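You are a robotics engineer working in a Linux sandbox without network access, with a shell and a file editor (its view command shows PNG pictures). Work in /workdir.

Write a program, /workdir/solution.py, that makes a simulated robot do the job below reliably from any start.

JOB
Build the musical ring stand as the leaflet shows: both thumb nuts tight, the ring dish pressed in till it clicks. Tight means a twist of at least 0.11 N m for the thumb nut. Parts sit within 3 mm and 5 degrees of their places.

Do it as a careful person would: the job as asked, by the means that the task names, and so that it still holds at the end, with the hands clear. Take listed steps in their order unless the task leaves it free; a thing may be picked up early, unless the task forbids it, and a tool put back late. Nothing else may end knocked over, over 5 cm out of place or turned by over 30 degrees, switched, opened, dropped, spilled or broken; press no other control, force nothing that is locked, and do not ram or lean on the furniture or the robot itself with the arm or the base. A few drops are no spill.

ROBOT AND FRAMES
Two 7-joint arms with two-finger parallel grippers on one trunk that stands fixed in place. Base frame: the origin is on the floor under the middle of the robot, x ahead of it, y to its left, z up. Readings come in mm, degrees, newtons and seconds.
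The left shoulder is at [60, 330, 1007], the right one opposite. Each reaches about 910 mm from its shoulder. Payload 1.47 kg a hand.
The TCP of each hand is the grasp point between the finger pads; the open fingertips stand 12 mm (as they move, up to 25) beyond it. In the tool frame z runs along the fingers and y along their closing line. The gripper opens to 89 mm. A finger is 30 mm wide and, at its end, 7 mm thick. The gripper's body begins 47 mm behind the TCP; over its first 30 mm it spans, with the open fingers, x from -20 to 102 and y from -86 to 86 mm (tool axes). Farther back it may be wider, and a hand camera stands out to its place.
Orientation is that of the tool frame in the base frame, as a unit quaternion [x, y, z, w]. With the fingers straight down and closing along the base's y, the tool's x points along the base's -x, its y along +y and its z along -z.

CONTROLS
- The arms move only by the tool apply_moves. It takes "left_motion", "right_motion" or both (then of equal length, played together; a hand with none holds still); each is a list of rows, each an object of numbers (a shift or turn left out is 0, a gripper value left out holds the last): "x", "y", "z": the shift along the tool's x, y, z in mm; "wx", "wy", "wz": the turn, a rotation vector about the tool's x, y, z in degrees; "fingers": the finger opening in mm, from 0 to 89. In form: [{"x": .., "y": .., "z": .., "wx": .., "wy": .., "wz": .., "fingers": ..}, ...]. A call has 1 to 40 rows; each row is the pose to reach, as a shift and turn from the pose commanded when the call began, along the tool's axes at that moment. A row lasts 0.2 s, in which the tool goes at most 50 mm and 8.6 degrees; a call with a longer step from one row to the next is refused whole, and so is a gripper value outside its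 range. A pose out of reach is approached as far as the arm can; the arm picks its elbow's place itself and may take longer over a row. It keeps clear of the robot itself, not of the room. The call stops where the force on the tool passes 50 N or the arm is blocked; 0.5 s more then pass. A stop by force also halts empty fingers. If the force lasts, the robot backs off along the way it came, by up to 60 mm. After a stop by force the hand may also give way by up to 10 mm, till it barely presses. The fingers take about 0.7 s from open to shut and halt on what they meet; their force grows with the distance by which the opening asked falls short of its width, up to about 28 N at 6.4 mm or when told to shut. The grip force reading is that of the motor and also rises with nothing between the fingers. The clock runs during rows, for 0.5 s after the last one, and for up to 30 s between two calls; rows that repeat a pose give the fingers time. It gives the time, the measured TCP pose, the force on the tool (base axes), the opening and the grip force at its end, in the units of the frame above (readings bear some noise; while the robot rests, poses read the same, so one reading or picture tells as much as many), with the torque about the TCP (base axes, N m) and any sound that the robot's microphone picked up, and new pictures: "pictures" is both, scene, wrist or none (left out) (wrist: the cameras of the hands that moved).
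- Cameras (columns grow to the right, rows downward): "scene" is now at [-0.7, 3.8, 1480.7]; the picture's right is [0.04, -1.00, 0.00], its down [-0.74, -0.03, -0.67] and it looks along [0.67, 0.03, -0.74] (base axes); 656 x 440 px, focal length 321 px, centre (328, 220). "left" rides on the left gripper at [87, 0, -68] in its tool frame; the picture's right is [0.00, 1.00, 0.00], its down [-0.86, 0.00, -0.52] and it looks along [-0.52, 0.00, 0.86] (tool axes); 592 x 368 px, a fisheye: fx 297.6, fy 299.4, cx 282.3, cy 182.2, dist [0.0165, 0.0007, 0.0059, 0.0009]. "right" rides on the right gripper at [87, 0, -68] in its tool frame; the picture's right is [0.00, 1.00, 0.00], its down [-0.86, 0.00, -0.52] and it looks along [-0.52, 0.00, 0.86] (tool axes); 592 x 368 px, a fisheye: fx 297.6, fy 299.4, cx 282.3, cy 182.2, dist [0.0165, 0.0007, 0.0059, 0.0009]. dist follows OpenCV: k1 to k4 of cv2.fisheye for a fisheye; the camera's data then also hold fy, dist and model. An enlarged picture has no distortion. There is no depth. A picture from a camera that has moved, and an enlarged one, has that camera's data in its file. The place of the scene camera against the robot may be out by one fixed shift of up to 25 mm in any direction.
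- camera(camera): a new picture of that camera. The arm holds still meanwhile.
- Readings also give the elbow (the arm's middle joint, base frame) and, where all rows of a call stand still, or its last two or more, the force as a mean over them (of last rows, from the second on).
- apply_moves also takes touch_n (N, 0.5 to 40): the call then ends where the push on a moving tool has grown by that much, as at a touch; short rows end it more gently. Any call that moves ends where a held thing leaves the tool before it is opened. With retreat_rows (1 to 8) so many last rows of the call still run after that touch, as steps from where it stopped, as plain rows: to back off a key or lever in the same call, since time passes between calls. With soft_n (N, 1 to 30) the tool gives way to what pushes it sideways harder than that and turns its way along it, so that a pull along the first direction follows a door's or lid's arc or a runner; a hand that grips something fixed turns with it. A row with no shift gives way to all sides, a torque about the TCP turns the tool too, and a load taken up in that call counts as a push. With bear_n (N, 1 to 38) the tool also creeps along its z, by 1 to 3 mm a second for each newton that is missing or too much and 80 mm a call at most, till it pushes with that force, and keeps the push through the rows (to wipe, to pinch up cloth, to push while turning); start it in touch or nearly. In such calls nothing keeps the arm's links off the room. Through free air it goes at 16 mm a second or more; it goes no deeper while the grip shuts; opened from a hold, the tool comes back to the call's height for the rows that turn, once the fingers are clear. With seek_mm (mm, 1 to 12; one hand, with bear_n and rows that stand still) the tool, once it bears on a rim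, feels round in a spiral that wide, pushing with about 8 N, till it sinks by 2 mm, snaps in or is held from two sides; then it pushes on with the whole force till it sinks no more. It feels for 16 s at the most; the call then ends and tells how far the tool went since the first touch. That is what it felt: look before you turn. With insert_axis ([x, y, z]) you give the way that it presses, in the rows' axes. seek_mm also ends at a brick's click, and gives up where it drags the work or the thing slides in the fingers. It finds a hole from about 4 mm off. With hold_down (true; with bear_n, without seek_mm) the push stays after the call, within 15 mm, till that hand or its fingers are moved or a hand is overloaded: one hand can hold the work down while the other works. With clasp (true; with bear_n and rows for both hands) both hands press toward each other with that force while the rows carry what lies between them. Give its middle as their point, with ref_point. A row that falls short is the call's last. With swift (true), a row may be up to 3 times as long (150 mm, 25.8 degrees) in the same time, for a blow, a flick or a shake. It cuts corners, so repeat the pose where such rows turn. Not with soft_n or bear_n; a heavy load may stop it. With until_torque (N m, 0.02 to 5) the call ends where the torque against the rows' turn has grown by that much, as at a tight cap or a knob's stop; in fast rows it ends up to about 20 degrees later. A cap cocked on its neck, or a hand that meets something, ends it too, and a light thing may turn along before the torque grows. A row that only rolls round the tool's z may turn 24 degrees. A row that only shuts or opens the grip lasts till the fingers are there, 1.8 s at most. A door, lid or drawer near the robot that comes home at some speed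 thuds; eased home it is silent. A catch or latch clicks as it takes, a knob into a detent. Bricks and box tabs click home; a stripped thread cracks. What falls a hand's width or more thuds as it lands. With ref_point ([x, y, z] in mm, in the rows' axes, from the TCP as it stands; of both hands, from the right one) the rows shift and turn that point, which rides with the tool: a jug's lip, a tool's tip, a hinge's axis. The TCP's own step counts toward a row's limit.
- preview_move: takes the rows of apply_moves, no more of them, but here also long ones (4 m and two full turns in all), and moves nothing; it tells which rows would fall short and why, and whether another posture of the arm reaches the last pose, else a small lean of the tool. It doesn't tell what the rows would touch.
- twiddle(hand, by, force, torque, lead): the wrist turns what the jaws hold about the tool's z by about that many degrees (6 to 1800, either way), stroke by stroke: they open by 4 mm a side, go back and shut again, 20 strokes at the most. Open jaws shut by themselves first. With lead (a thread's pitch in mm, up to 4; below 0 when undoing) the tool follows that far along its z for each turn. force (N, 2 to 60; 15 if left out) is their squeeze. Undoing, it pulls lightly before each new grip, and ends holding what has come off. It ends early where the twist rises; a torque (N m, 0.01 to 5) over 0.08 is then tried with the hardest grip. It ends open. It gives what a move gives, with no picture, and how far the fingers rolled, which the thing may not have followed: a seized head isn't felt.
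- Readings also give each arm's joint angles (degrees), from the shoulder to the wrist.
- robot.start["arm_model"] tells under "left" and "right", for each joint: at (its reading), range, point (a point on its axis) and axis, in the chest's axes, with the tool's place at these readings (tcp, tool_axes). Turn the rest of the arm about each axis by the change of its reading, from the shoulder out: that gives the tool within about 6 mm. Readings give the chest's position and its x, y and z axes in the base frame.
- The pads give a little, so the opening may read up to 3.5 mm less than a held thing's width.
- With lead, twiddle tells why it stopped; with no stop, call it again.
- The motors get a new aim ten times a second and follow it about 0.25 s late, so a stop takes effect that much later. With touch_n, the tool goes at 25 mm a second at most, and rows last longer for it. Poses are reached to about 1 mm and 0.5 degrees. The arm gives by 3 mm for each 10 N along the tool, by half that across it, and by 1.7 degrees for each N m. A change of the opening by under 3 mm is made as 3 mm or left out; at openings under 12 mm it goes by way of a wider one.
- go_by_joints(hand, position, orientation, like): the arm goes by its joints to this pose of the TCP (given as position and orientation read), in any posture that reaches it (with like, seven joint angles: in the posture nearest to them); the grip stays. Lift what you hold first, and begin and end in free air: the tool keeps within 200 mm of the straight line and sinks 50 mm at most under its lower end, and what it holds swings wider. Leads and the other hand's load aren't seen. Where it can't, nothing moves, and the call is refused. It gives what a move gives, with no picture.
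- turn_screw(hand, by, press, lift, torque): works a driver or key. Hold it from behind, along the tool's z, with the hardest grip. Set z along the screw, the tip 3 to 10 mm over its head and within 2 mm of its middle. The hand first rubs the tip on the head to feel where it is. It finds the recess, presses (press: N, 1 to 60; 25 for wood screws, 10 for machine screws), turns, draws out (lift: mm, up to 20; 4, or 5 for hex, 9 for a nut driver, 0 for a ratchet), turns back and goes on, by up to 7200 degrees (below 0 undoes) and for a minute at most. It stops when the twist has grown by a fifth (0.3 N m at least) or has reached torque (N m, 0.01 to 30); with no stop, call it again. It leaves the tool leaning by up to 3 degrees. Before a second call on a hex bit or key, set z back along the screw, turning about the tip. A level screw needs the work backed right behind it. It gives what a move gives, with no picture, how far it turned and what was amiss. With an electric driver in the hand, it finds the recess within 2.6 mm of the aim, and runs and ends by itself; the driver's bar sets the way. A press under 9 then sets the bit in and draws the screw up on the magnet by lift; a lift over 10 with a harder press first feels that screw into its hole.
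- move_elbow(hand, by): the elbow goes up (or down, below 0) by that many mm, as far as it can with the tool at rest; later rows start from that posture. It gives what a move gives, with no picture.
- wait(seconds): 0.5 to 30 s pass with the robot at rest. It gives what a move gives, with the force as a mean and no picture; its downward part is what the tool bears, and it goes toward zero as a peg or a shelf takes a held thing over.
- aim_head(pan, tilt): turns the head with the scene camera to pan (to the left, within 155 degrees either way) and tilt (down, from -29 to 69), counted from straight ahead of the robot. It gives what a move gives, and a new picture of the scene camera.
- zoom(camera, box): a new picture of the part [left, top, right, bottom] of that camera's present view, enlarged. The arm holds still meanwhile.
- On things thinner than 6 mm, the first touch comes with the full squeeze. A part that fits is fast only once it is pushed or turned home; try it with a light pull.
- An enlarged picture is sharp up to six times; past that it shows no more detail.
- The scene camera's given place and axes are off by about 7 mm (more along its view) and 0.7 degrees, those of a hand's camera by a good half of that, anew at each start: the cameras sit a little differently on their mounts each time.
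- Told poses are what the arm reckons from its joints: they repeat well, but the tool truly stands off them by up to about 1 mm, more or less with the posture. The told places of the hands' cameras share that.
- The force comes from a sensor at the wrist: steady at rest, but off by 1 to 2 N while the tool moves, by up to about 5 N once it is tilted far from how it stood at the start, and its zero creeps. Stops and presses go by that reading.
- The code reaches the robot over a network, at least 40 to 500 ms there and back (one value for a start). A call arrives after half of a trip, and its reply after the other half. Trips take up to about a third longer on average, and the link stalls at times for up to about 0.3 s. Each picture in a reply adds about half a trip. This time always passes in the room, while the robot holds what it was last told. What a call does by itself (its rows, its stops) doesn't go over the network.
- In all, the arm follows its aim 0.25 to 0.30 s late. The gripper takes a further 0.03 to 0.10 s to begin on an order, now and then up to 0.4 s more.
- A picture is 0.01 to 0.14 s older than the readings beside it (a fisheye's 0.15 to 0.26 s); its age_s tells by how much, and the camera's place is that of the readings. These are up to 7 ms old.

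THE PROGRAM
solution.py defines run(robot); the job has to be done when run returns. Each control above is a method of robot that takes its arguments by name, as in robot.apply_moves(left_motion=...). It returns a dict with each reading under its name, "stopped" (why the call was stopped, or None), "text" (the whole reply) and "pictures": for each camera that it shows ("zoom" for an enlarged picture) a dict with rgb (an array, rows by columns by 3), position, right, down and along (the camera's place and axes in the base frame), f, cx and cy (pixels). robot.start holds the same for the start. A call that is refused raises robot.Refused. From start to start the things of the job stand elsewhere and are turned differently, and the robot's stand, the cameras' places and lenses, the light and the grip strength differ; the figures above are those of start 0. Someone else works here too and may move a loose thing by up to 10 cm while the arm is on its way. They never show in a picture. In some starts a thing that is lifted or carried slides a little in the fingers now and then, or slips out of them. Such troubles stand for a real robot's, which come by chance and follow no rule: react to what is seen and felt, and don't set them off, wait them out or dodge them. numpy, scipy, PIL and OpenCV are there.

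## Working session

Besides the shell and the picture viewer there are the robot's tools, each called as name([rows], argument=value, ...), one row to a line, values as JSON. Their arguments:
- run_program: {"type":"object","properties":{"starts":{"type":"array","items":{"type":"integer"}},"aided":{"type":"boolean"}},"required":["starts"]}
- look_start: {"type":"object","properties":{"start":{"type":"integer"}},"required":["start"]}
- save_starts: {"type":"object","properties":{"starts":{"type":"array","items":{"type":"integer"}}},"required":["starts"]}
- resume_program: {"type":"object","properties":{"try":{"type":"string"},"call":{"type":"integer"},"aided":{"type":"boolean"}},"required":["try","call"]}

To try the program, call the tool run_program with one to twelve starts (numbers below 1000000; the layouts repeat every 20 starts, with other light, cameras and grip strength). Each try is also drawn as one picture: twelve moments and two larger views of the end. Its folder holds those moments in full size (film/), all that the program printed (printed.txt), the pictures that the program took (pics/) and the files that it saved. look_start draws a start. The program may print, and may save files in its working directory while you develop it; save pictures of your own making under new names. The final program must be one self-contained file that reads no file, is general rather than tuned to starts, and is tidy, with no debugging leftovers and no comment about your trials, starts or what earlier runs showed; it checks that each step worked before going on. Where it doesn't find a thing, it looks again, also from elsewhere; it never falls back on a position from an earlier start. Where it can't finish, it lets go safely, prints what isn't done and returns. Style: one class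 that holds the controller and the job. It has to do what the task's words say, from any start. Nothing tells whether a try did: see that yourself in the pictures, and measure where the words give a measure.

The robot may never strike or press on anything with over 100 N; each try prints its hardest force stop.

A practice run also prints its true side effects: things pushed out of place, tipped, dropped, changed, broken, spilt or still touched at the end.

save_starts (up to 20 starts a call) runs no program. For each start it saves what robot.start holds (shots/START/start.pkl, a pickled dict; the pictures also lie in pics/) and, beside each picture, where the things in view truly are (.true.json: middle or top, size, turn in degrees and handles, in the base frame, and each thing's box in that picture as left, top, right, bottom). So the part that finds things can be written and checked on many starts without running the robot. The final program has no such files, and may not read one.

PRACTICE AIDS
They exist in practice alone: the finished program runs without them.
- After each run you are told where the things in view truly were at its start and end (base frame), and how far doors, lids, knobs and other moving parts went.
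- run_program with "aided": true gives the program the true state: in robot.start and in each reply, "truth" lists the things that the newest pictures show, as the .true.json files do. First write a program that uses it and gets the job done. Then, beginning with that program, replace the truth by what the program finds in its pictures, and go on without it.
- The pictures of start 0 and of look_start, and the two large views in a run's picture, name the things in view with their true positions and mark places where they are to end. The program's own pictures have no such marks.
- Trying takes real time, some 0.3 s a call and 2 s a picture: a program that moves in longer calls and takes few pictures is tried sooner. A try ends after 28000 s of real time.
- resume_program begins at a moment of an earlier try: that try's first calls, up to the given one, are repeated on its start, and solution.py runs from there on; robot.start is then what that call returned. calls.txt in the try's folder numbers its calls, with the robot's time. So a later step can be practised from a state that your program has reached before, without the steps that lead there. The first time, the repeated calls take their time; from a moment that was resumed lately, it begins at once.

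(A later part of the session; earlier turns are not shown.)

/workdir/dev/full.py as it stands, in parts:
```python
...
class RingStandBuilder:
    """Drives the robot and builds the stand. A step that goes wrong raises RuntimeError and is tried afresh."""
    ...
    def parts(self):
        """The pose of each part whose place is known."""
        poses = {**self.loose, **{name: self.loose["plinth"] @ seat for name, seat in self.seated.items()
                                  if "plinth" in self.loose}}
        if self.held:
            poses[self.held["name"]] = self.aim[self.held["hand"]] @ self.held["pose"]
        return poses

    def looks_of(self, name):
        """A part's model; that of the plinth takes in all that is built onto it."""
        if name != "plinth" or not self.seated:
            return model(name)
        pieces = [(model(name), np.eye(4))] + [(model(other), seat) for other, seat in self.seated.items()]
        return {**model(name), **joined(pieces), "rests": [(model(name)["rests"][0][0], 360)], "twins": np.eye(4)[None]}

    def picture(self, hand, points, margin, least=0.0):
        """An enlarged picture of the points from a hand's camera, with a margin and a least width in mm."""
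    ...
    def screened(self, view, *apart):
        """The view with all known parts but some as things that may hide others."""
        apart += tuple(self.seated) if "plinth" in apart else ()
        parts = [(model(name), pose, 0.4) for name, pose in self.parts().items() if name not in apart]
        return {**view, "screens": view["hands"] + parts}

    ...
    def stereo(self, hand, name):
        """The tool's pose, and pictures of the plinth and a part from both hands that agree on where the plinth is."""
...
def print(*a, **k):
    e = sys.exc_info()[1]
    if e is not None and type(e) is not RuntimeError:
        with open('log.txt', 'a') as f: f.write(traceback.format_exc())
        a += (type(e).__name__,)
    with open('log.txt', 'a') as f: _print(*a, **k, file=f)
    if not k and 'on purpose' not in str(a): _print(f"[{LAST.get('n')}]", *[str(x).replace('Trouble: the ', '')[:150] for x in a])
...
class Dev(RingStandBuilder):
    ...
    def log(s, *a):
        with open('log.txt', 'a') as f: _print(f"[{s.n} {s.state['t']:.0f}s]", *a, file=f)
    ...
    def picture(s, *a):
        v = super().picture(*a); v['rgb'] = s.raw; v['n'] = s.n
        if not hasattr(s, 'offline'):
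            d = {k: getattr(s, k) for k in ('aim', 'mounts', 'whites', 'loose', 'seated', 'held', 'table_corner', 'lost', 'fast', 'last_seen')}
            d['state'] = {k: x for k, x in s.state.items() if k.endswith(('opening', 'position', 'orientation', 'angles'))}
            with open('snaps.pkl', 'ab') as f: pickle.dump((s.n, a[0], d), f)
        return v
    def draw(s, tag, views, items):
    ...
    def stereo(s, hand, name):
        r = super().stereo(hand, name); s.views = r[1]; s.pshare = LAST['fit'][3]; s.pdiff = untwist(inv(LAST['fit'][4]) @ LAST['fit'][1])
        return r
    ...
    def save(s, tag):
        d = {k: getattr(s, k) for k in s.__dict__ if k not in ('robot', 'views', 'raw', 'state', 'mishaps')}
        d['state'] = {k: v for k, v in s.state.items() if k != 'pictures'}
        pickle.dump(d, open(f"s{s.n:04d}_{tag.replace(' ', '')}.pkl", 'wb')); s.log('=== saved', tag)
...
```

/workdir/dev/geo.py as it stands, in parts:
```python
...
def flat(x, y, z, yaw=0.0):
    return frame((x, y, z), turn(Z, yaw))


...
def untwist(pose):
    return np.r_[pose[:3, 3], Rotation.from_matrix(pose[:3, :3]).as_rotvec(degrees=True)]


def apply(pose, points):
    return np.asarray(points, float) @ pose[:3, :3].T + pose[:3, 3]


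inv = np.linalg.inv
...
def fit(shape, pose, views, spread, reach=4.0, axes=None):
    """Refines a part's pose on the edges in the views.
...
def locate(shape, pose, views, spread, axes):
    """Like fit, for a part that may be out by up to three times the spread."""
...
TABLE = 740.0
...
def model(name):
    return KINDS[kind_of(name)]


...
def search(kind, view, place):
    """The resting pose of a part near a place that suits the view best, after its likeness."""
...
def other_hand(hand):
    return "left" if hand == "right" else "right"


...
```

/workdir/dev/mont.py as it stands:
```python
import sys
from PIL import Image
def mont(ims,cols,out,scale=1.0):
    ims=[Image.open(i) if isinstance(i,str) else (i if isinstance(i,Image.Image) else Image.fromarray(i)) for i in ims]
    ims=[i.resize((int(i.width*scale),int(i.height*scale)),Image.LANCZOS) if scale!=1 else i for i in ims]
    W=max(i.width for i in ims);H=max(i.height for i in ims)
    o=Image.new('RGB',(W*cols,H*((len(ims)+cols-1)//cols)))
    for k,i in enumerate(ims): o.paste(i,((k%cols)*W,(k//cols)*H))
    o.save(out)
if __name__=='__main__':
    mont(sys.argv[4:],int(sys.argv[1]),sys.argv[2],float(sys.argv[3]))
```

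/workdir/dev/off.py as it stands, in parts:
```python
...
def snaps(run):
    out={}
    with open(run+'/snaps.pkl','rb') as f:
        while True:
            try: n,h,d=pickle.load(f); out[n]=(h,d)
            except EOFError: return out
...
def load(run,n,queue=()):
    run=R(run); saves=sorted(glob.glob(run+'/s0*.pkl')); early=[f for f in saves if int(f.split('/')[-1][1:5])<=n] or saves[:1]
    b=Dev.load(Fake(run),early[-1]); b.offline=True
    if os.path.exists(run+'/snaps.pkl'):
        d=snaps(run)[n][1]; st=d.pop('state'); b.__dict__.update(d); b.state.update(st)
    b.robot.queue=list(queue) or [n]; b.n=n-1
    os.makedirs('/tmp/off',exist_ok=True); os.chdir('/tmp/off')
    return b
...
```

```bash
cd /workdir; R=runs/029_start105; python3 - <<E
from PIL import Image
R='$R/'
a=Image.open(R+'o0027_survey.jpg'); print(a.size)
ims=[Image.open(R+f) for f in ('o0029_looknut1.jpg','o0243_looknut2.jpg','o0067_looknut2.jpg')]
b=Image.open(R+'o0057_huntnut1.jpg'); print(b.size,[i.size for i in ims])
W=Image.new('RGB',(1900,1500))
W.paste(a.resize((1900,int(1900*a.size[1]/a.size[0]))),(0,0))
for k,i in enumerate(ims): W.paste(i.resize((480,480)),(480*k,480))
W.paste(b.resize((1600,int(1600*b.size[1]/b.size[0]))),(0,965))
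W.save('/tmp/m.png')
E
```

```text
(2368, 592)
(1776, 592) [(592, 592), (592, 592), (592, 592)]
```

View /tmp/m.png

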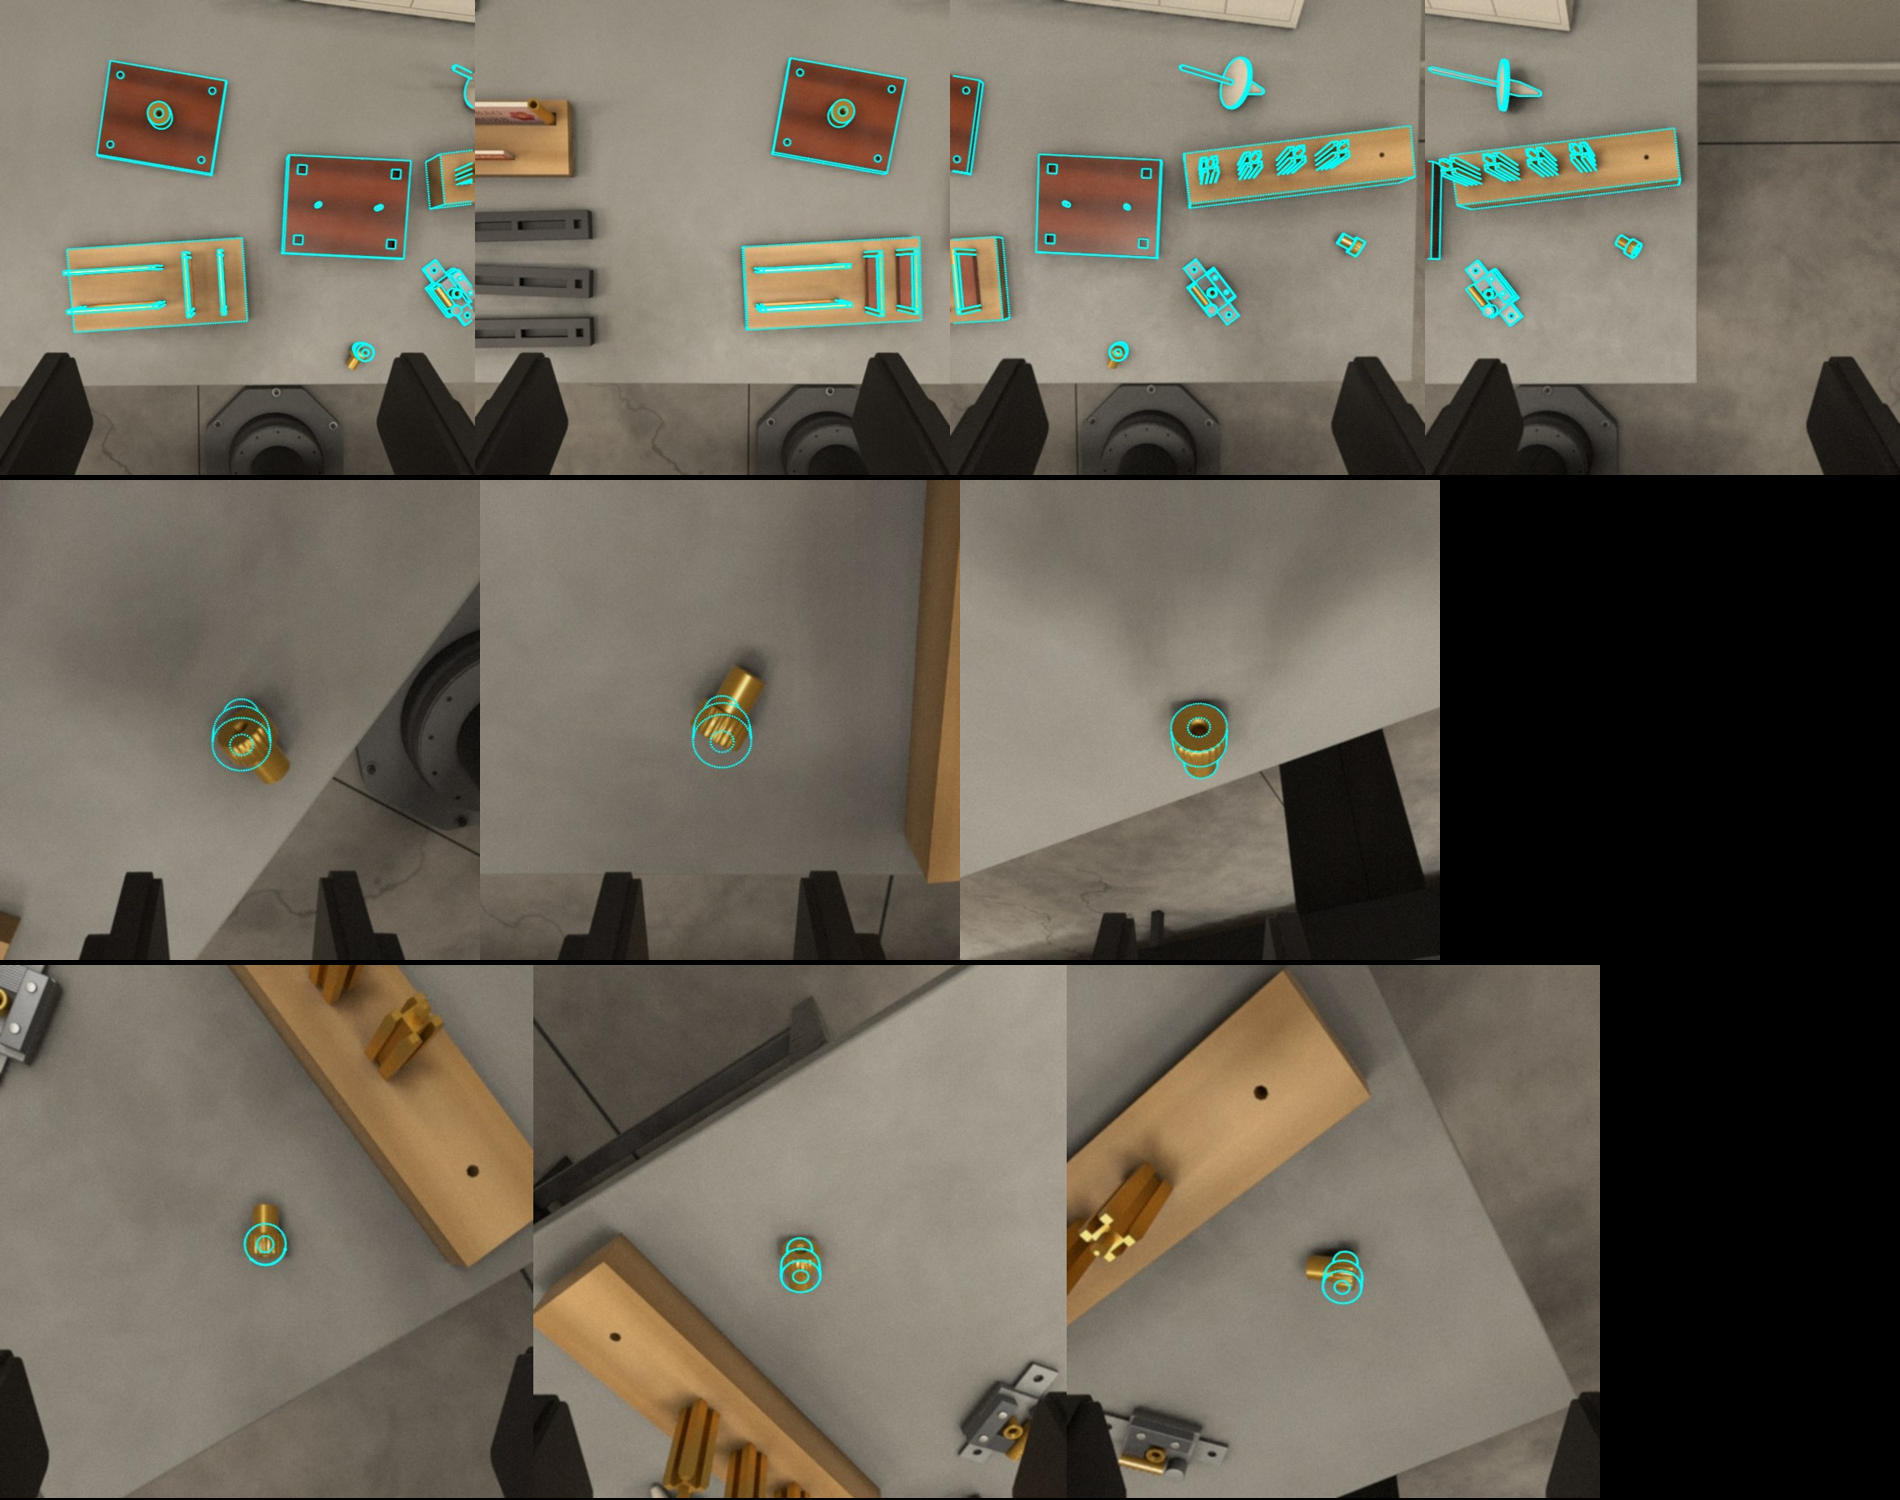

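```bash
cd /workdir; grep -v "^ z" runs/029_start106/log.txt | grep -v "truth" | sed -n '/saved nut 2/,$p' | grep -v -e look -e grip | head -78 | cut -c1-190; ls runs/029_start106 | grep -i cover | head -20 | tr '\n' ' '
```

```text
[333 692s] === saved nut 2
[333 692s] route pillar 1 right pick [ 597. -114.  829.   88.    0.] place [525. -39. 816. -31.   0.] w 17 True 0.7s
[346 726s]   gauge pillar 1 2 share 0.89 plinth 0.82 [ 0.22 -1.46  0.28  0.06] inhand [-0.44 -0.06 -0.24  0.24  0.23 -0.05]
[349 732s]   gauge pillar 1 2 share 0.92 plinth 0.83 [ 0.24 -1.26  0.22  0.01] inhand [-0.31  0.03  0.34 -0.13  0.26  0.24]
[352 739s]   lower -0.2 [-1.1, -1.1, 3.8]
[357 744s]   inspect pillar 1 0.94 [-0.04 -0.08  0.26 -0.04  0.07 -0.03]
[357 744s] === saved pillar 1
[357 744s] route pillar 2 right pick [ 596. -160.  829.   89.    0.] place [452.   5. 816. -31.   0.] w 17 True 0.4s
[369 772s]   gauge pillar 2 2 share 0.93 plinth 0.87 [ 0.24 -1.72  0.49 -0.04] inhand [-0.54 -0.04 -0.05 -0.11  0.26  0.41]
[372 778s]   gauge pillar 2 2 share 0.87 plinth 0.82 [-0.42 -1.91  0.14 -0.11] inhand [-0.03  0.02 -0.    0.09 -0.14  0.02]
[375 786s]   lower -0.4 [-1.0, -1.2, 4.4]
[380 791s]   inspect pillar 2 0.94 [ 0.01 -0.15  0.05 -0.09  0.08  0.05]
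[380 791s] === saved pillar 2
[380 791s] route pillar 3 right pick [ 595. -206.  829.  -92.    0.] place [586.  60. 816. -31.   0.] w 17 True 0.5s
[390 814s]   gauge pillar 3 2 share 0.92 plinth 0.87 [-0.19 -1.52 -0.23 -0.3 ] inhand [ 0.08 -0.1   0.7   0.26  0.59 -0.02]
[393 820s]   gauge pillar 3 2 share 0.88 plinth 0.87 [-0.32 -1.62  0.04 -0.2 ] inhand [ 0.05  0.09 -0.05 -0.07  0.03 -0.04]
[396 828s]   lower -0.4 [-1.5, -1.3, 4.6]
[401 833s]   inspect pillar 3 0.93 [ 0.01  0.16  0.14  0.04 -0.15 -0.01]
[401 833s] === saved pillar 3
[401 833s] route pillar 4 right pick [ 593. -252.  829.   89.    0.] place [512. 105. 817. -31.   0.] w 17 True 0.6s
[413 864s]   gauge pillar 4 2 share 0.87 plinth 0.85 [-0.14 -1.85 -0.   -0.05] inhand [-0.18 -0.05 -0.06 -0.02  0.24  0.52]
[416 872s]   gauge pillar 4 2 share 0.84 plinth 0.83 [-0.35 -1.5   0.4  -0.03] inhand [-0.14  0.03  0.1  -0.04 -0.07  0.11]
[419 880s]   lower -0.8 [-1.1, -1.2, 3.3]
[424 885s]   inspect pillar 4 0.90 [-0.01 -0.2  -0.05 -0.18 -0.01  0.27]
[424 885s] === saved pillar 4
[424 885s] route long pane 1 left pick [464. 333. 808. 109.   0.] place [556.  11. 822.  59.   0.] w 4 True 0.5s
[435 912s]   gauge long pane 1 2 share 0.84 plinth 0.84 [ 0.24  2.49 -0.06  0.14] inhand [-1.44  0.15 -1.28 -0.16 -0.12 -0.07]
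[438 921s]   gauge long pane 1 2 share 0.81 plinth 0.83 [ 0.75  2.53 -0.47  0.15] inhand [ 0.64 -0.14  0.84  0.49  0.45  0.12]
[441 931s]   lower 0.6 [-1.9, 1.4, 4.6]
[446 936s]   inspect long pane 1 0.74 [-0.04  1.26  0.    0.63 -0.03  0.17]
[446 936s] === saved long pane 1
[446 936s] route long pane 2 left pick [422. 319. 808. -71.   0.] place [482.  56. 822.  59.   0.] w 4 True 0.4s
[458 966s]   gauge long pane 2 2 share 0.81 plinth 0.80 [1.   2.84 0.14 0.19] inhand [-0.68  0.18 -0.65  0.17  0.18 -0.21]
[461 974s]   gauge long pane 2 2 share 0.73 plinth 0.79 [0.86 2.81 0.08 0.22] inhand [ 0.15  0.07  0.19 -0.41 -0.47 -0.09]
[464 987s]   lower -0.0 [-0.2, 2.3, 3.7]
[469 992s]   inspect long pane 2 0.77 [-0.08 -0.38 -0.27 -0.81  0.34 -0.3 ]
[469 992s] === saved long pane 2
[469 992s] route short pane 1 left pick [484. 205. 808.  19.   0.] place [548.  83. 822. -31.   0.] w 4 True 0.5s
[479 1014s]   gauge short pane 1 2 share 0.74 plinth 0.77 [ 1.18  2.45 -0.68 -0.05] inhand [ 0.87 -0.07  0.25 -0.45  0.43  0.37]
[482 1019s]   gauge short pane 1 2 share 0.81 plinth 0.74 [ 1.04  2.26 -0.64 -0.07] inhand [-0.03 -0.11 -0.56  0.37  0.03  0.17]
[485 1029s]   lower 0.4 [0.4, 0.4, 3.0]
[490 1034s]   inspect short pane 1 0.70 [ 1.03  0.08 -0.21 -0.08 -0.24  0.48]
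[490 1034s] === saved short pane 1
[490 1034s] route short pane 2 left pick [471. 243. 808.  19.   0.] place [489. -17. 822. -31.   0.] w 4 True 0.5s
[500 1056s]   gauge short pane 2 2 share 0.74 plinth 0.71 [ 1.48  2.64 -1.25  0.14] inhand [ 0.06 -0.02  0.94 -0.13  0.4   0.22]
[503 1061s]   gauge short pane 2 2 share 0.70 plinth 0.71 [ 1.32  2.35 -0.82  0.13] inhand [-0.05 -0.18  0.07 -0.04  0.19  0.29]
[506 1072s]   lower -0.5 [-1.6, 2.4, 4.0]
[511 1077s]   inspect short pane 2 0.72 [ 1.61 -0.57 -0.12 -0.56 -0.17 -0.03]
[511 1077s] === saved short pane 2
[511 1077s] === saved precover
[511 1077s] route cover left pick [663. 293. 775.  45.   0.] place [519.  33. 851.  -1.   0.] w 27.6 True 0.4s
[522 1100s]   gauge cover 1 share 0.96 plinth 0.84 [1.97 2.99 0.16 0.16] inhand [ 1.57 -1.19  0.34 -0.02  0.14 -0.12]
[525 1105s]   gauge cover 1 share 0.94 plinth 0.83 [ 2.36  3.22 -0.18  0.04] inhand [ 0.04 -0.68  0.98  0.03 -0.04 -0.03]
[527 1112s]   lower 9.0 [-0.2, 1.3, 0.0]
[530 1114s]   gauge cover 1 share 0.41 plinth 0.81 [ 2.32  3.27 -0.14  0.03] inhand [-0.31 -0.69  1.03 -0.74  1.87 -3.68]
[533 1125s]   gauge cover 1 share 0.88 plinth 0.83 [1.88 2.86 0.17 0.11] inhand [ 0.18  0.34 -1.24  1.08 -1.73 -3.77]
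[536 1132s]   gauge cover 1 share 0.94 plinth 0.86 [1.8  2.91 0.14 0.11] inhand [-0.08 -0.09 -0.12 -0.01 -0.01 -0.11]
[538 1140s]   lower 9.8 [-0.2, 1.1, -0.3]
[541 1142s]   gauge cover 1 share 0.91 plinth 0.85 [2.01 2.96 0.1  0.11] inhand [-0.05  0.    0.05  0.11 -0.02  0.06]
[543 1151s]   lower 9.8 [-0.2, 1.1, -0.1]
[546 1153s]   gauge cover 1 share 0.94 plinth 0.87 [2.12 2.79 0.18 0.11] inhand [-0.21  0.07 -0.07  0.1   0.36  0.03]
[549 1160s]   gauge cover 1 share 0.90 plinth 0.84 [1.61 2.72 0.1  0.09] inhand [ 0.15 -0.28 -0.04 -0.03  0.01  0.05]
[551 1167s]   lower 9.9 [0.0, 1.0, -0.1]
[554 1168s]   gauge cover 1 share 0.92 plinth 0.88 [1.73 2.97 0.08 0.14] inhand [ 0.09 -0.35  0.6   0.18 -0.12  0.16]
[556 1178s]   lower 9.2 [0.4, 1.1, -0.1]
[559 1179s]   gauge cover 1 share 0.92 plinth 0.85 [2.27 2.82 0.06 0.09] inhand [-0.37  0.38 -0.46  0.06  0.02  0.01]
[562 1184s]   gauge cover 1 share 0.94 plinth 0.88 [ 1.85  2.77 -0.01  0.12] inhand [ 0.25  0.05  0.07 -0.04 -0.03 -0.16]
[564 1194s]   lower 9.6 [-0.3, 1.1, 0.1]
Trouble: the cover does not go in.
[567 1199s] === saved precover
[570 1202s]   gauge cover 1 share 0.95 plinth 0.87 [ 1.83  2.78 -0.25  0.09] inhand [ 0.04 -0.05  0.05  0.02  0.01  0.1 ]
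[573 1209s]   gauge cover 1 share 0.94 plinth 0.88 [1.68 2.73 0.14 0.12] inhand [ 0.02 -0.18 -0.16  0.02 -0.04 -0.02]
[575 1218s]   lower 9.6 [-0.1, 1.0, -0.1]
[578 1220s]   gauge cover 1 share 0.93 plinth 0.86 [1.78 2.89 0.13 0.14] inhand [ 0.16  0.18 -0.12  0.08 -0.08  0.02]
[580 1232s]   lower 9.8 [-0.2, 1.1, 0.1]
[583 1233s]   gauge cover 1 share 0.95 plinth 0.86 [1.82 2.68 0.12 0.14] inhand [-0.28  0.09  0.02  0.   -0.05 -0.04]
[585 1243s]   lower 9.7 [0.0, 1.3, 0.0]
[588 1244s]   gauge cover 1 share 0.93 plinth 0.87 [2.05 2.91 0.13 0.15] inhand [ 0.14  0.3  -0.09  0.18 -0.05 -0.02]
o0514_lookcover.jpg o0522_gaugecover.jpg o0525_gaugecover.jpg o0530_gaugecover.jpg o0533_gaugecover.jpg o0536_gaugecover.jpg o0541_gaugecover.jpg o0546_gaugecover.jpg o0549_gaugecover.jpg o0554_gaugecover.jpg o0559_gaugecover.jpg o0562_gaugecover.jpg o0570_gaugecover.jpg o0573_gaugecover.jpg o0578_gaugecover.jpg o0583_gaugecover.jpg o0588_gaugecover.jpg o0591_gaugecover.jpg o0596_gaugecover.jpg o0599_gaugecover.jpg 
```

```bash
cd /workdir; R=runs/029_start106; python3 dev/mont.py 2 /tmp/m.png 1.5 $R/o0525_gauge* $R/o0541_gauge* $R/o0514_look* $R/o0583_gauge*
```

```text
(no output)
```

View /tmp/m.png

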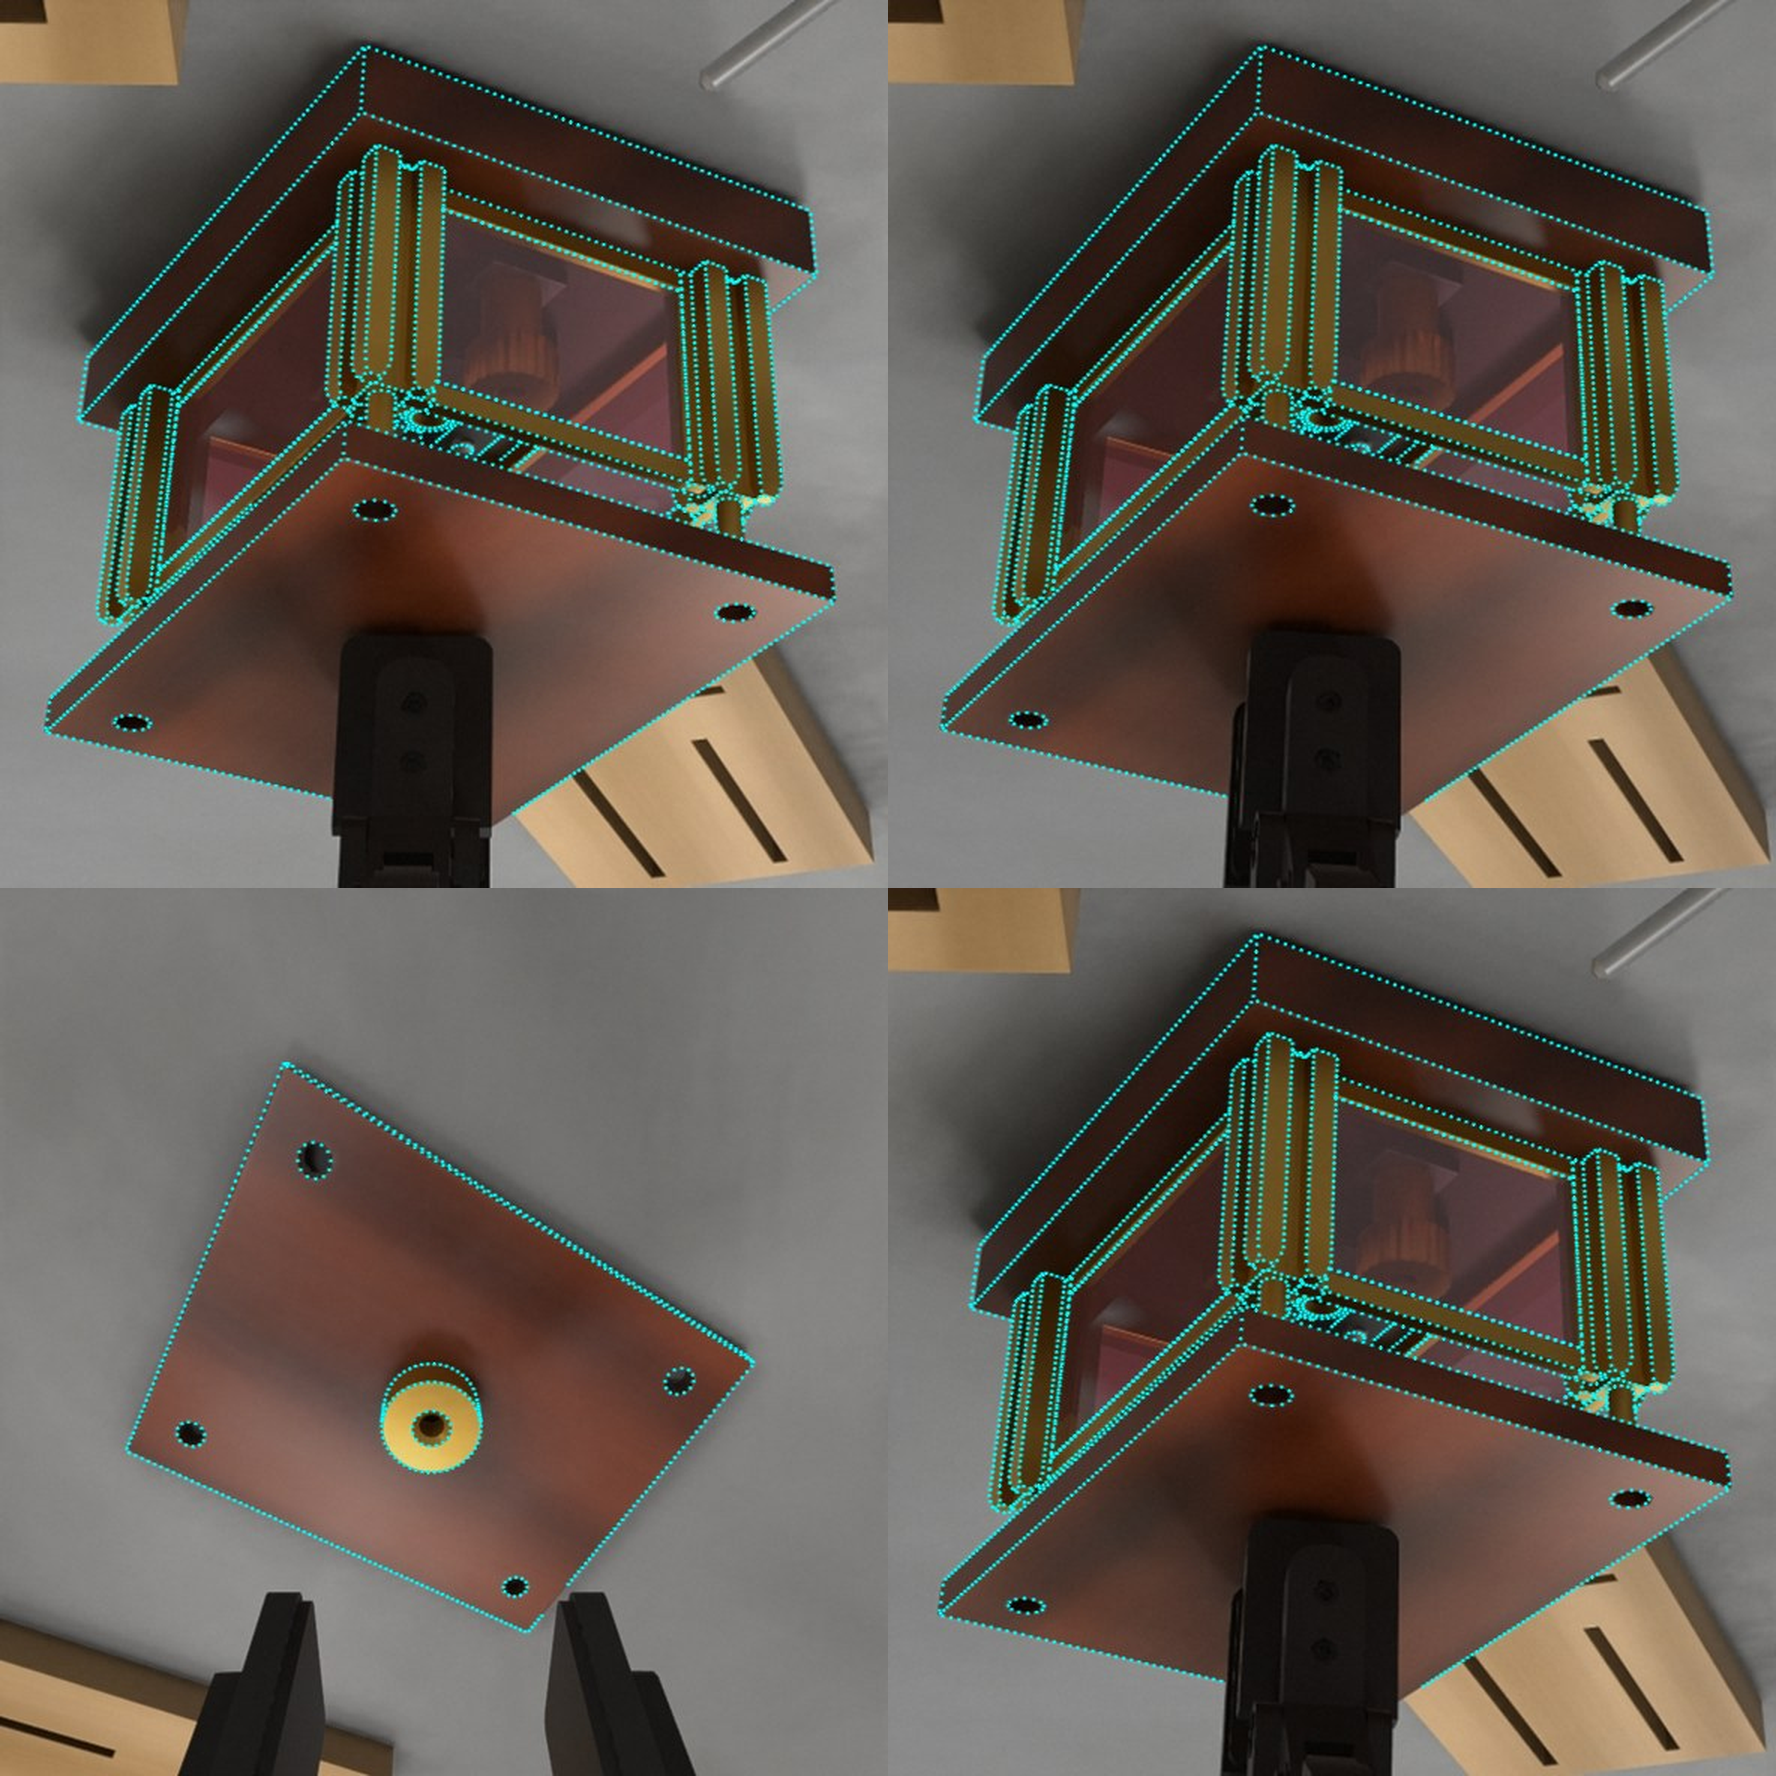

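```bash
cd /workdir; R=runs/029_start106; sed -n '524,545p' $R/calls.txt | cut -c1-200; ls $R | grep -v jpg | tr '\n' ' '; grep -h -A1 "gauge cover" runs/029_start10[1359]/log.txt | grep lower; grep -c . $R/log.txt; sed -n '/saved precover/,$p' $R/log.txt | grep -e lower -e route | awk '{printf "%s %s | ", $3, $4}'
```

```text
524 1105.2 s zoom
525 1105.8 s zoom
526 1110.0 s apply_moves
527 1112.0 s apply_moves
528 1113.5 s apply_moves
529 1113.9 s zoom
530 1114.6 s zoom
531 1124.6 s apply_moves
532 1125.0 s zoom
533 1125.7 s zoom
534 1131.5 s apply_moves
535 1131.9 s zoom
536 1132.5 s zoom
537 1138.3 s apply_moves
538 1140.3 s apply_moves
539 1141.9 s apply_moves
540 1142.3 s zoom
541 1142.9 s zoom
542 1149.2 s apply_moves
543 1151.2 s apply_moves
544 1152.8 s apply_moves
545 1153.1 s zoom
calls.txt film film.png h0870.pkl log.txt pics printed.txt s0068_movement.pkl s0197_nut1.pkl s0333_nut2.pkl s0357_pillar1.pkl s0380_pillar2.pkl s0401_pillar3.pkl s0424_pillar4.pkl s0446_longpane1.pkl s0469_longpane2.pkl s0490_shortpane1.pkl s0511_precover.pkl s0511_shortpane2.pkl s0567_precover.pkl s0630_precover.pkl s0686_precover.pkl s0746_precover.pkl s0799_precover.pkl s0870_precover.pkl s0930_precover.pkl s0990_precover.pkl s1047_precover.pkl snaps.pkl solution.py [598 1545s]   lower -0.3 [-1.1, 0.9, 3.2]
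[592 1501s]   lower -0.1 [-0.9, 2.3, 2.1]
[854 2570s]   lower -0.1 [-0.6, 0.5, 2.6]
[572 1212s]   lower -0.4 [-0.5, 0.8, 2.0]
335
route cover | lower 9.0 | lower 9.8 | lower 9.8 | lower 9.9 | lower 9.2 | lower 9.6 | lower 9.6 | lower 9.8 | lower 9.7 | lower 9.4 | lower 9.6 | lower 9.8 | lower -0.0 | route cover | lower 9.8 | lower 9.6 | lower 9.8 | lower 9.5 | lower 9.5 | lower 9.7 | lower 10.1 | lower 9.5 | lower 9.7 | lower 9.7 | lower 9.5 | lower 9.9 | lower 0.2 | route cover | lower 9.7 | lower 9.7 | lower 9.8 | lower 10.1 | lower 9.6 | lower 9.7 | lower 10.0 | lower 9.6 | lower 9.4 | lower 9.5 | lower 9.8 | lower 9.7 | lower 0.2 | route cover | lower 10.1 | lower 9.9 | lower 9.8 | lower 10.1 | lower 9.9 | lower 10.0 | lower 9.9 | lower 9.9 | lower 10.1 | lower 10.0 | lower 10.3 | lower 9.8 | lower -0.2 | route cover | lower 10.5 | lower 9.7 | lower 8.9 | lower 9.8 | lower 9.4 | lower 9.3 | lower 9.8 | lower 9.7 | lower 9.7 | lower 9.6 | lower 9.8 | lower 9.4 | lower 0.4 | 
```

```bash
cd /workdir/dev; cat > /tmp/t1.py <<'E'
import sys; sys.path.insert(0,'/workdir/dev')
from off import *
import builtins; P=builtins.print
for run in ['029_start106','029_start101','029_start103','029_start105','029_start109']:
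  L=open(R(run)+'/log.txt').read().split('\n')
  import re
  for l in L:
    m=re.search(r'\[(\d+) \d+s\]\s+inspect (pillar 4|long pane 2|short pane 2)',l)
    if not m: continue
    n=int(m.group(1))
    b=load(run,n,[n-1,n]); h=snaps(R(run))[n][0]
    tool,views=RingStandBuilder.stereo(b,h,m.group(2))
    out=[]
    for k in range(1,5):
        name=f'pillar {k}'; seat=b.parts()[name]
        vs=[b.screened(v,name) for v in views]
        pose,share=fit(model(name),seat,vs,(0.5,0.5,0.5,3,3,3),3)
        d=apply(inv(b.loose['plinth']),apply(pose,75*Z))-apply(b.seated[name],75*Z)
        out.append(f"{b.seated[name][:2,3].round().astype(int)} {d[:2].round(1)} {share:.2f}")
    P(run[-3:],n,m.group(2),' | '.join(out))
E
python3 /tmp/t1.py
```

```text
106 424 pillar 4 [-58 -43] [ 0.2 -0. ] 0.95 | [-58  43] [0.1 0. ] 0.97 | [ 58 -43] [0.  0.1] 0.86 | [58 43] [-0. -0.] 0.90
106 469 long pane 2 [-58 -43] [0.5 0.2] 0.96 | [-58  43] [0.3 0.4] 0.92 | [ 58 -43] [0.2 0.5] 0.89 | [58 43] [0.2 0. ] 0.86
106 511 short pane 2 [-58 -43] [0.1 0. ] 0.90 | [-58  43] [0.1 0.3] 0.80 | [ 58 -43] [-0.4 -0.2] 0.93 | [58 43] [-0.4 -0.1] 0.88
101 487 pillar 4 [-58 -43] [0.1 0.3] 0.91 | [58 43] [0.3 0.1] 0.87 | [-58  43] [-0.2 -0.2] 0.93 | [ 58 -43] [-0.2  0.1] 0.91
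101 532 long pane 2 [-58 -43] [0.1 0.2] 0.92 | [58 43] [0.2 0.1] 0.88 | [-58  43] [-0.1 -0.3] 0.90 | [ 58 -43] [0. 0.] 0.85
101 582 short pane 2 [-58 -43] [-0.   0.3] 0.90 | [58 43] [0.1 0.5] 0.82 | [-58  43] [0.1 0.1] 0.81 | [ 58 -43] [ 0.2 -0.3] 0.86
103 482 pillar 4 [-58  43] [0.1 0.2] 0.85 | [58 43] [-0. -0.] 0.91 | [-58 -43] [0.1 0.1] 0.85 | [ 58 -43] [ 0.1 -0. ] 0.92
103 527 long pane 2 [-58  43] [0.2 0.1] 0.80 | [58 43] [-0.1  0. ] 0.92 | [-58 -43] [ 0.1 -0. ] 0.88 | [ 58 -43] [-0.   0.2] 0.89
103 572 short pane 2 [-58  43] [0.2 0.1] 0.71 | [58 43] [ 0.  -0.1] 0.90 | [-58 -43] [0.1 0.2] 0.84 | [ 58 -43] [0.1 0. ] 0.84
105 682 pillar 4 [-58 -43] [0.2 0.2] 0.87 | [-58  43] [ 0.2 -0.2] 0.86 | [ 58 -43] [ 0. -0.] 0.81 | [58 43] [0.2 0.1] 0.81
105 728 long pane 2 [-58 -43] [0.3 0.1] 0.77 | [-58  43] [ 0.4 -0.1] 0.82 | [ 58 -43] [-0.  0.] 0.86 | [58 43] [-0.1 -0. ] 0.80
105 799 short pane 2 [-58 -43] [-0.1  0.1] 0.73 | [-58  43] [-0.1 -0.1] 0.73 | [ 58 -43] [0.1 0.1] 0.80 | [58 43] [-0.2 -0.1] 0.77
109 461 pillar 4 [-58 -43] [-0. -0.] 0.91 | [ 58 -43] [ 0. -0.] 0.80 | [-58  43] [ 0.1 -0.1] 0.86 | [58 43] [0.1 0.1] 0.88
109 506 long pane 2 [-58 -43] [0.2 0.3] 0.92 | [ 58 -43] [-0.  -0.1] 0.84 | [-58  43] [ 0.  -0.1] 0.93 | [58 43] [-0.   0.2] 0.92
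109 554 short pane 2 [-58 -43] [0.1 0. ] 0.85 | [ 58 -43] [-0.2 -0. ] 0.88 | [-58  43] [0.1 0. ] 0.89 | [58 43] [-0.1  0.1] 0.91
```

```bash
cd /workdir/dev; cat > /tmp/t2.py <<'E'
import sys; sys.path.insert(0,'/workdir/dev')
from off import *
import builtins,re; P=builtins.print
for run in ['029_start106','029_start101','029_start103','029_start105','029_start109']:
  L=open(R(run)+'/log.txt').read().split('\n'); cnt=0
  for l in L:
    m=re.search(r'\[(\d+) \d+s\]\s+gauge cover 1 share \S+ plinth',l)
    if not m: continue
    n=int(m.group(1)); cnt+=1
    if cnt>6: break
    b=load(run,n,[n-1,n]); h=snaps(R(run))[n][0]
    stand=b.looks_of('plinth'); pts=apply(b.loose['plinth'],stand['corners'])
    far,near=(b.picture(s,pts,8) for s in (other_hand(h),h))
    out=[]
    for v in (far,near):
        pl,s1=locate(stand,b.loose['plinth'],[b.screened(v,'plinth')],(2,2,2,0.3,0.3,0.5),b.loose['plinth'])
        c0=b.parts()['cover']
        co,s2=locate(model('cover'),c0,[b.screened(v,'cover')],(2,2,2,1,1,1),c0)
        u=untwist(inv(pl)@co); u=untwist(inv(pl)@co@flat(0,0,0,180)) if abs(u[5])>90 else u
        out.append(f"{s1:.2f} {s2:.2f} z{pl[2,3]-TABLE:.1f} {u.round(1)}")
    P(run[-3:],n,' | '.join(out), 'eye',apply(inv(pl),far['camera'][:3,3]).round())
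    if cnt==2 and run.endswith('106'): b.draw('near',[near],[('plinth',pl),('cover',co)])
E
python3 /tmp/t2.py; ls /tmp/off | grep near
```

```text
106 522 0.73 0.96 z1.9 [ 3.4  1.3 96.8  0.  -0.2  0.2] | 0.89 0.95 z0.9 [-0.7 -0.6 98.1 -0.4  0.1  0.2] eye [-443. -240.  331.]
106 525 0.74 0.94 z1.4 [ 0.4  0.2 92.8  0.1 -0.   0.2] | 0.85 0.95 z0.0 [-3.9 -2.5 95.4 -0.1  0.1  0.2] eye [-443. -243.  330.]
106 530 0.72 0.19 z1.4 [-0.3  0.2 93.2 -0.8 -0.5  1.4] | 0.84 0.34 z-4.8 [ -4.6  -3.6 100.9  -1.1  -0.8   0.6] eye [-444. -243.  335.]
106 533 0.73 0.86 z1.3 [-0.3 -0.3 94.   2.3 -0.2  3.4] | 0.87 0.48 z1.2 [-4.2 -3.6 96.2  0.5 -0.3  0.2] eye [-443. -240.  331.]
106 536 0.74 0.94 z1.3 [-0.1  0.3 93.2  0.2  0.3  0.1] | 0.91 0.96 z0.6 [-4.8 -1.4 94.7 -0.6  0.4  0.1] eye [-443. -240.  331.]
106 541 0.73 0.91 z1.1 [-0.2 -0.2 92.6  0.2 -0.3  0.1] | 0.91 0.93 z0.6 [-4.8 -1.8 93.9 -0.6 -0.1  0.1] eye [-443. -241.  331.]
101 592 0.67 0.51 z-1.2 [-0.4 -1.5 99.3 -0.3 -2.3 -2. ] | 0.68 0.29 z0.8 [-0.1 -0.7 98.8 -0.1 -0.1 -0. ] eye [-38. 584. 330.]
101 595 0.70 0.92 z-0.4 [-0.9 -0.9 92.3  0.   0.2 -0.8] | 0.83 0.95 z1.4 [-0.5  2.1 91.7 -0.5  0.3 -0.4] eye [-38. 583. 331.]
103 582 0.64 0.50 z-0.9 [ 0.8 -3.3 99.6 -1.5 -2.9 -2.2] | 0.71 0.26 z0.7 [-0.3 -0.6 99.9 -0.2 -0.3 -0.2] eye [ 15. 471. 325.]
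103 586 0.68 0.91 z-0.9 [ 2.3 -2.  93.5  0.3 -0.2 -0.2] | 0.71 0.95 z0.9 [ 2.3 -2.1 92.9 -0.5 -0.1  0.1] eye [ -15. -468.  327.]
103 589 0.70 0.92 z-0.9 [-0.  -0.1 94.   0.8 -0.1  0.3] | 0.72 0.93 z1.0 [ 0.  -0.2 93.3  0.  -0.   0.6] eye [ -14. -468.  327.]
105 848 0.53 0.84 z-0.3 [ 1.2  1.4 99.6  0.  -0.7 -0.2] | 0.00 0.93 z-0.0 [  0.8   0.4 100.1   0.   -0.2  -0.1] eye [-471.   18.  333.]
105 851 0.55 0.80 z-0.4 [-0.7  0.1 93.9 -0.1 -0.5 -0. ] | 0.00 0.94 z-0.4 [-0.4 -0.3 94.2 -0.4 -0.2 -0.4] eye [-470.   21.  334.]
109 566 0.72 0.90 z0.1 [-0.9  0.7 98.9  0.2  0.  -0.3] | 0.00 0.93 z0.2 [ 0.1 -0.5 99.   0.2  0.2 -0.1] eye [-230. -400.  330.]
109 569 0.72 0.91 z0.2 [ 0.3 -0.9 92.9 -0.2 -0.3  0.3] | 0.00 0.93 z0.2 [ 0.9 -2.2 93.2  0.1 -0.3  0.3] eye [-231. -399.  330.]
o0526_near.jpg
```

```bash
cd /workdir; python3 dev/mont.py 1 /tmp/m.png 2 /tmp/off/o0526_near.jpg
```

```text
(no output)
```

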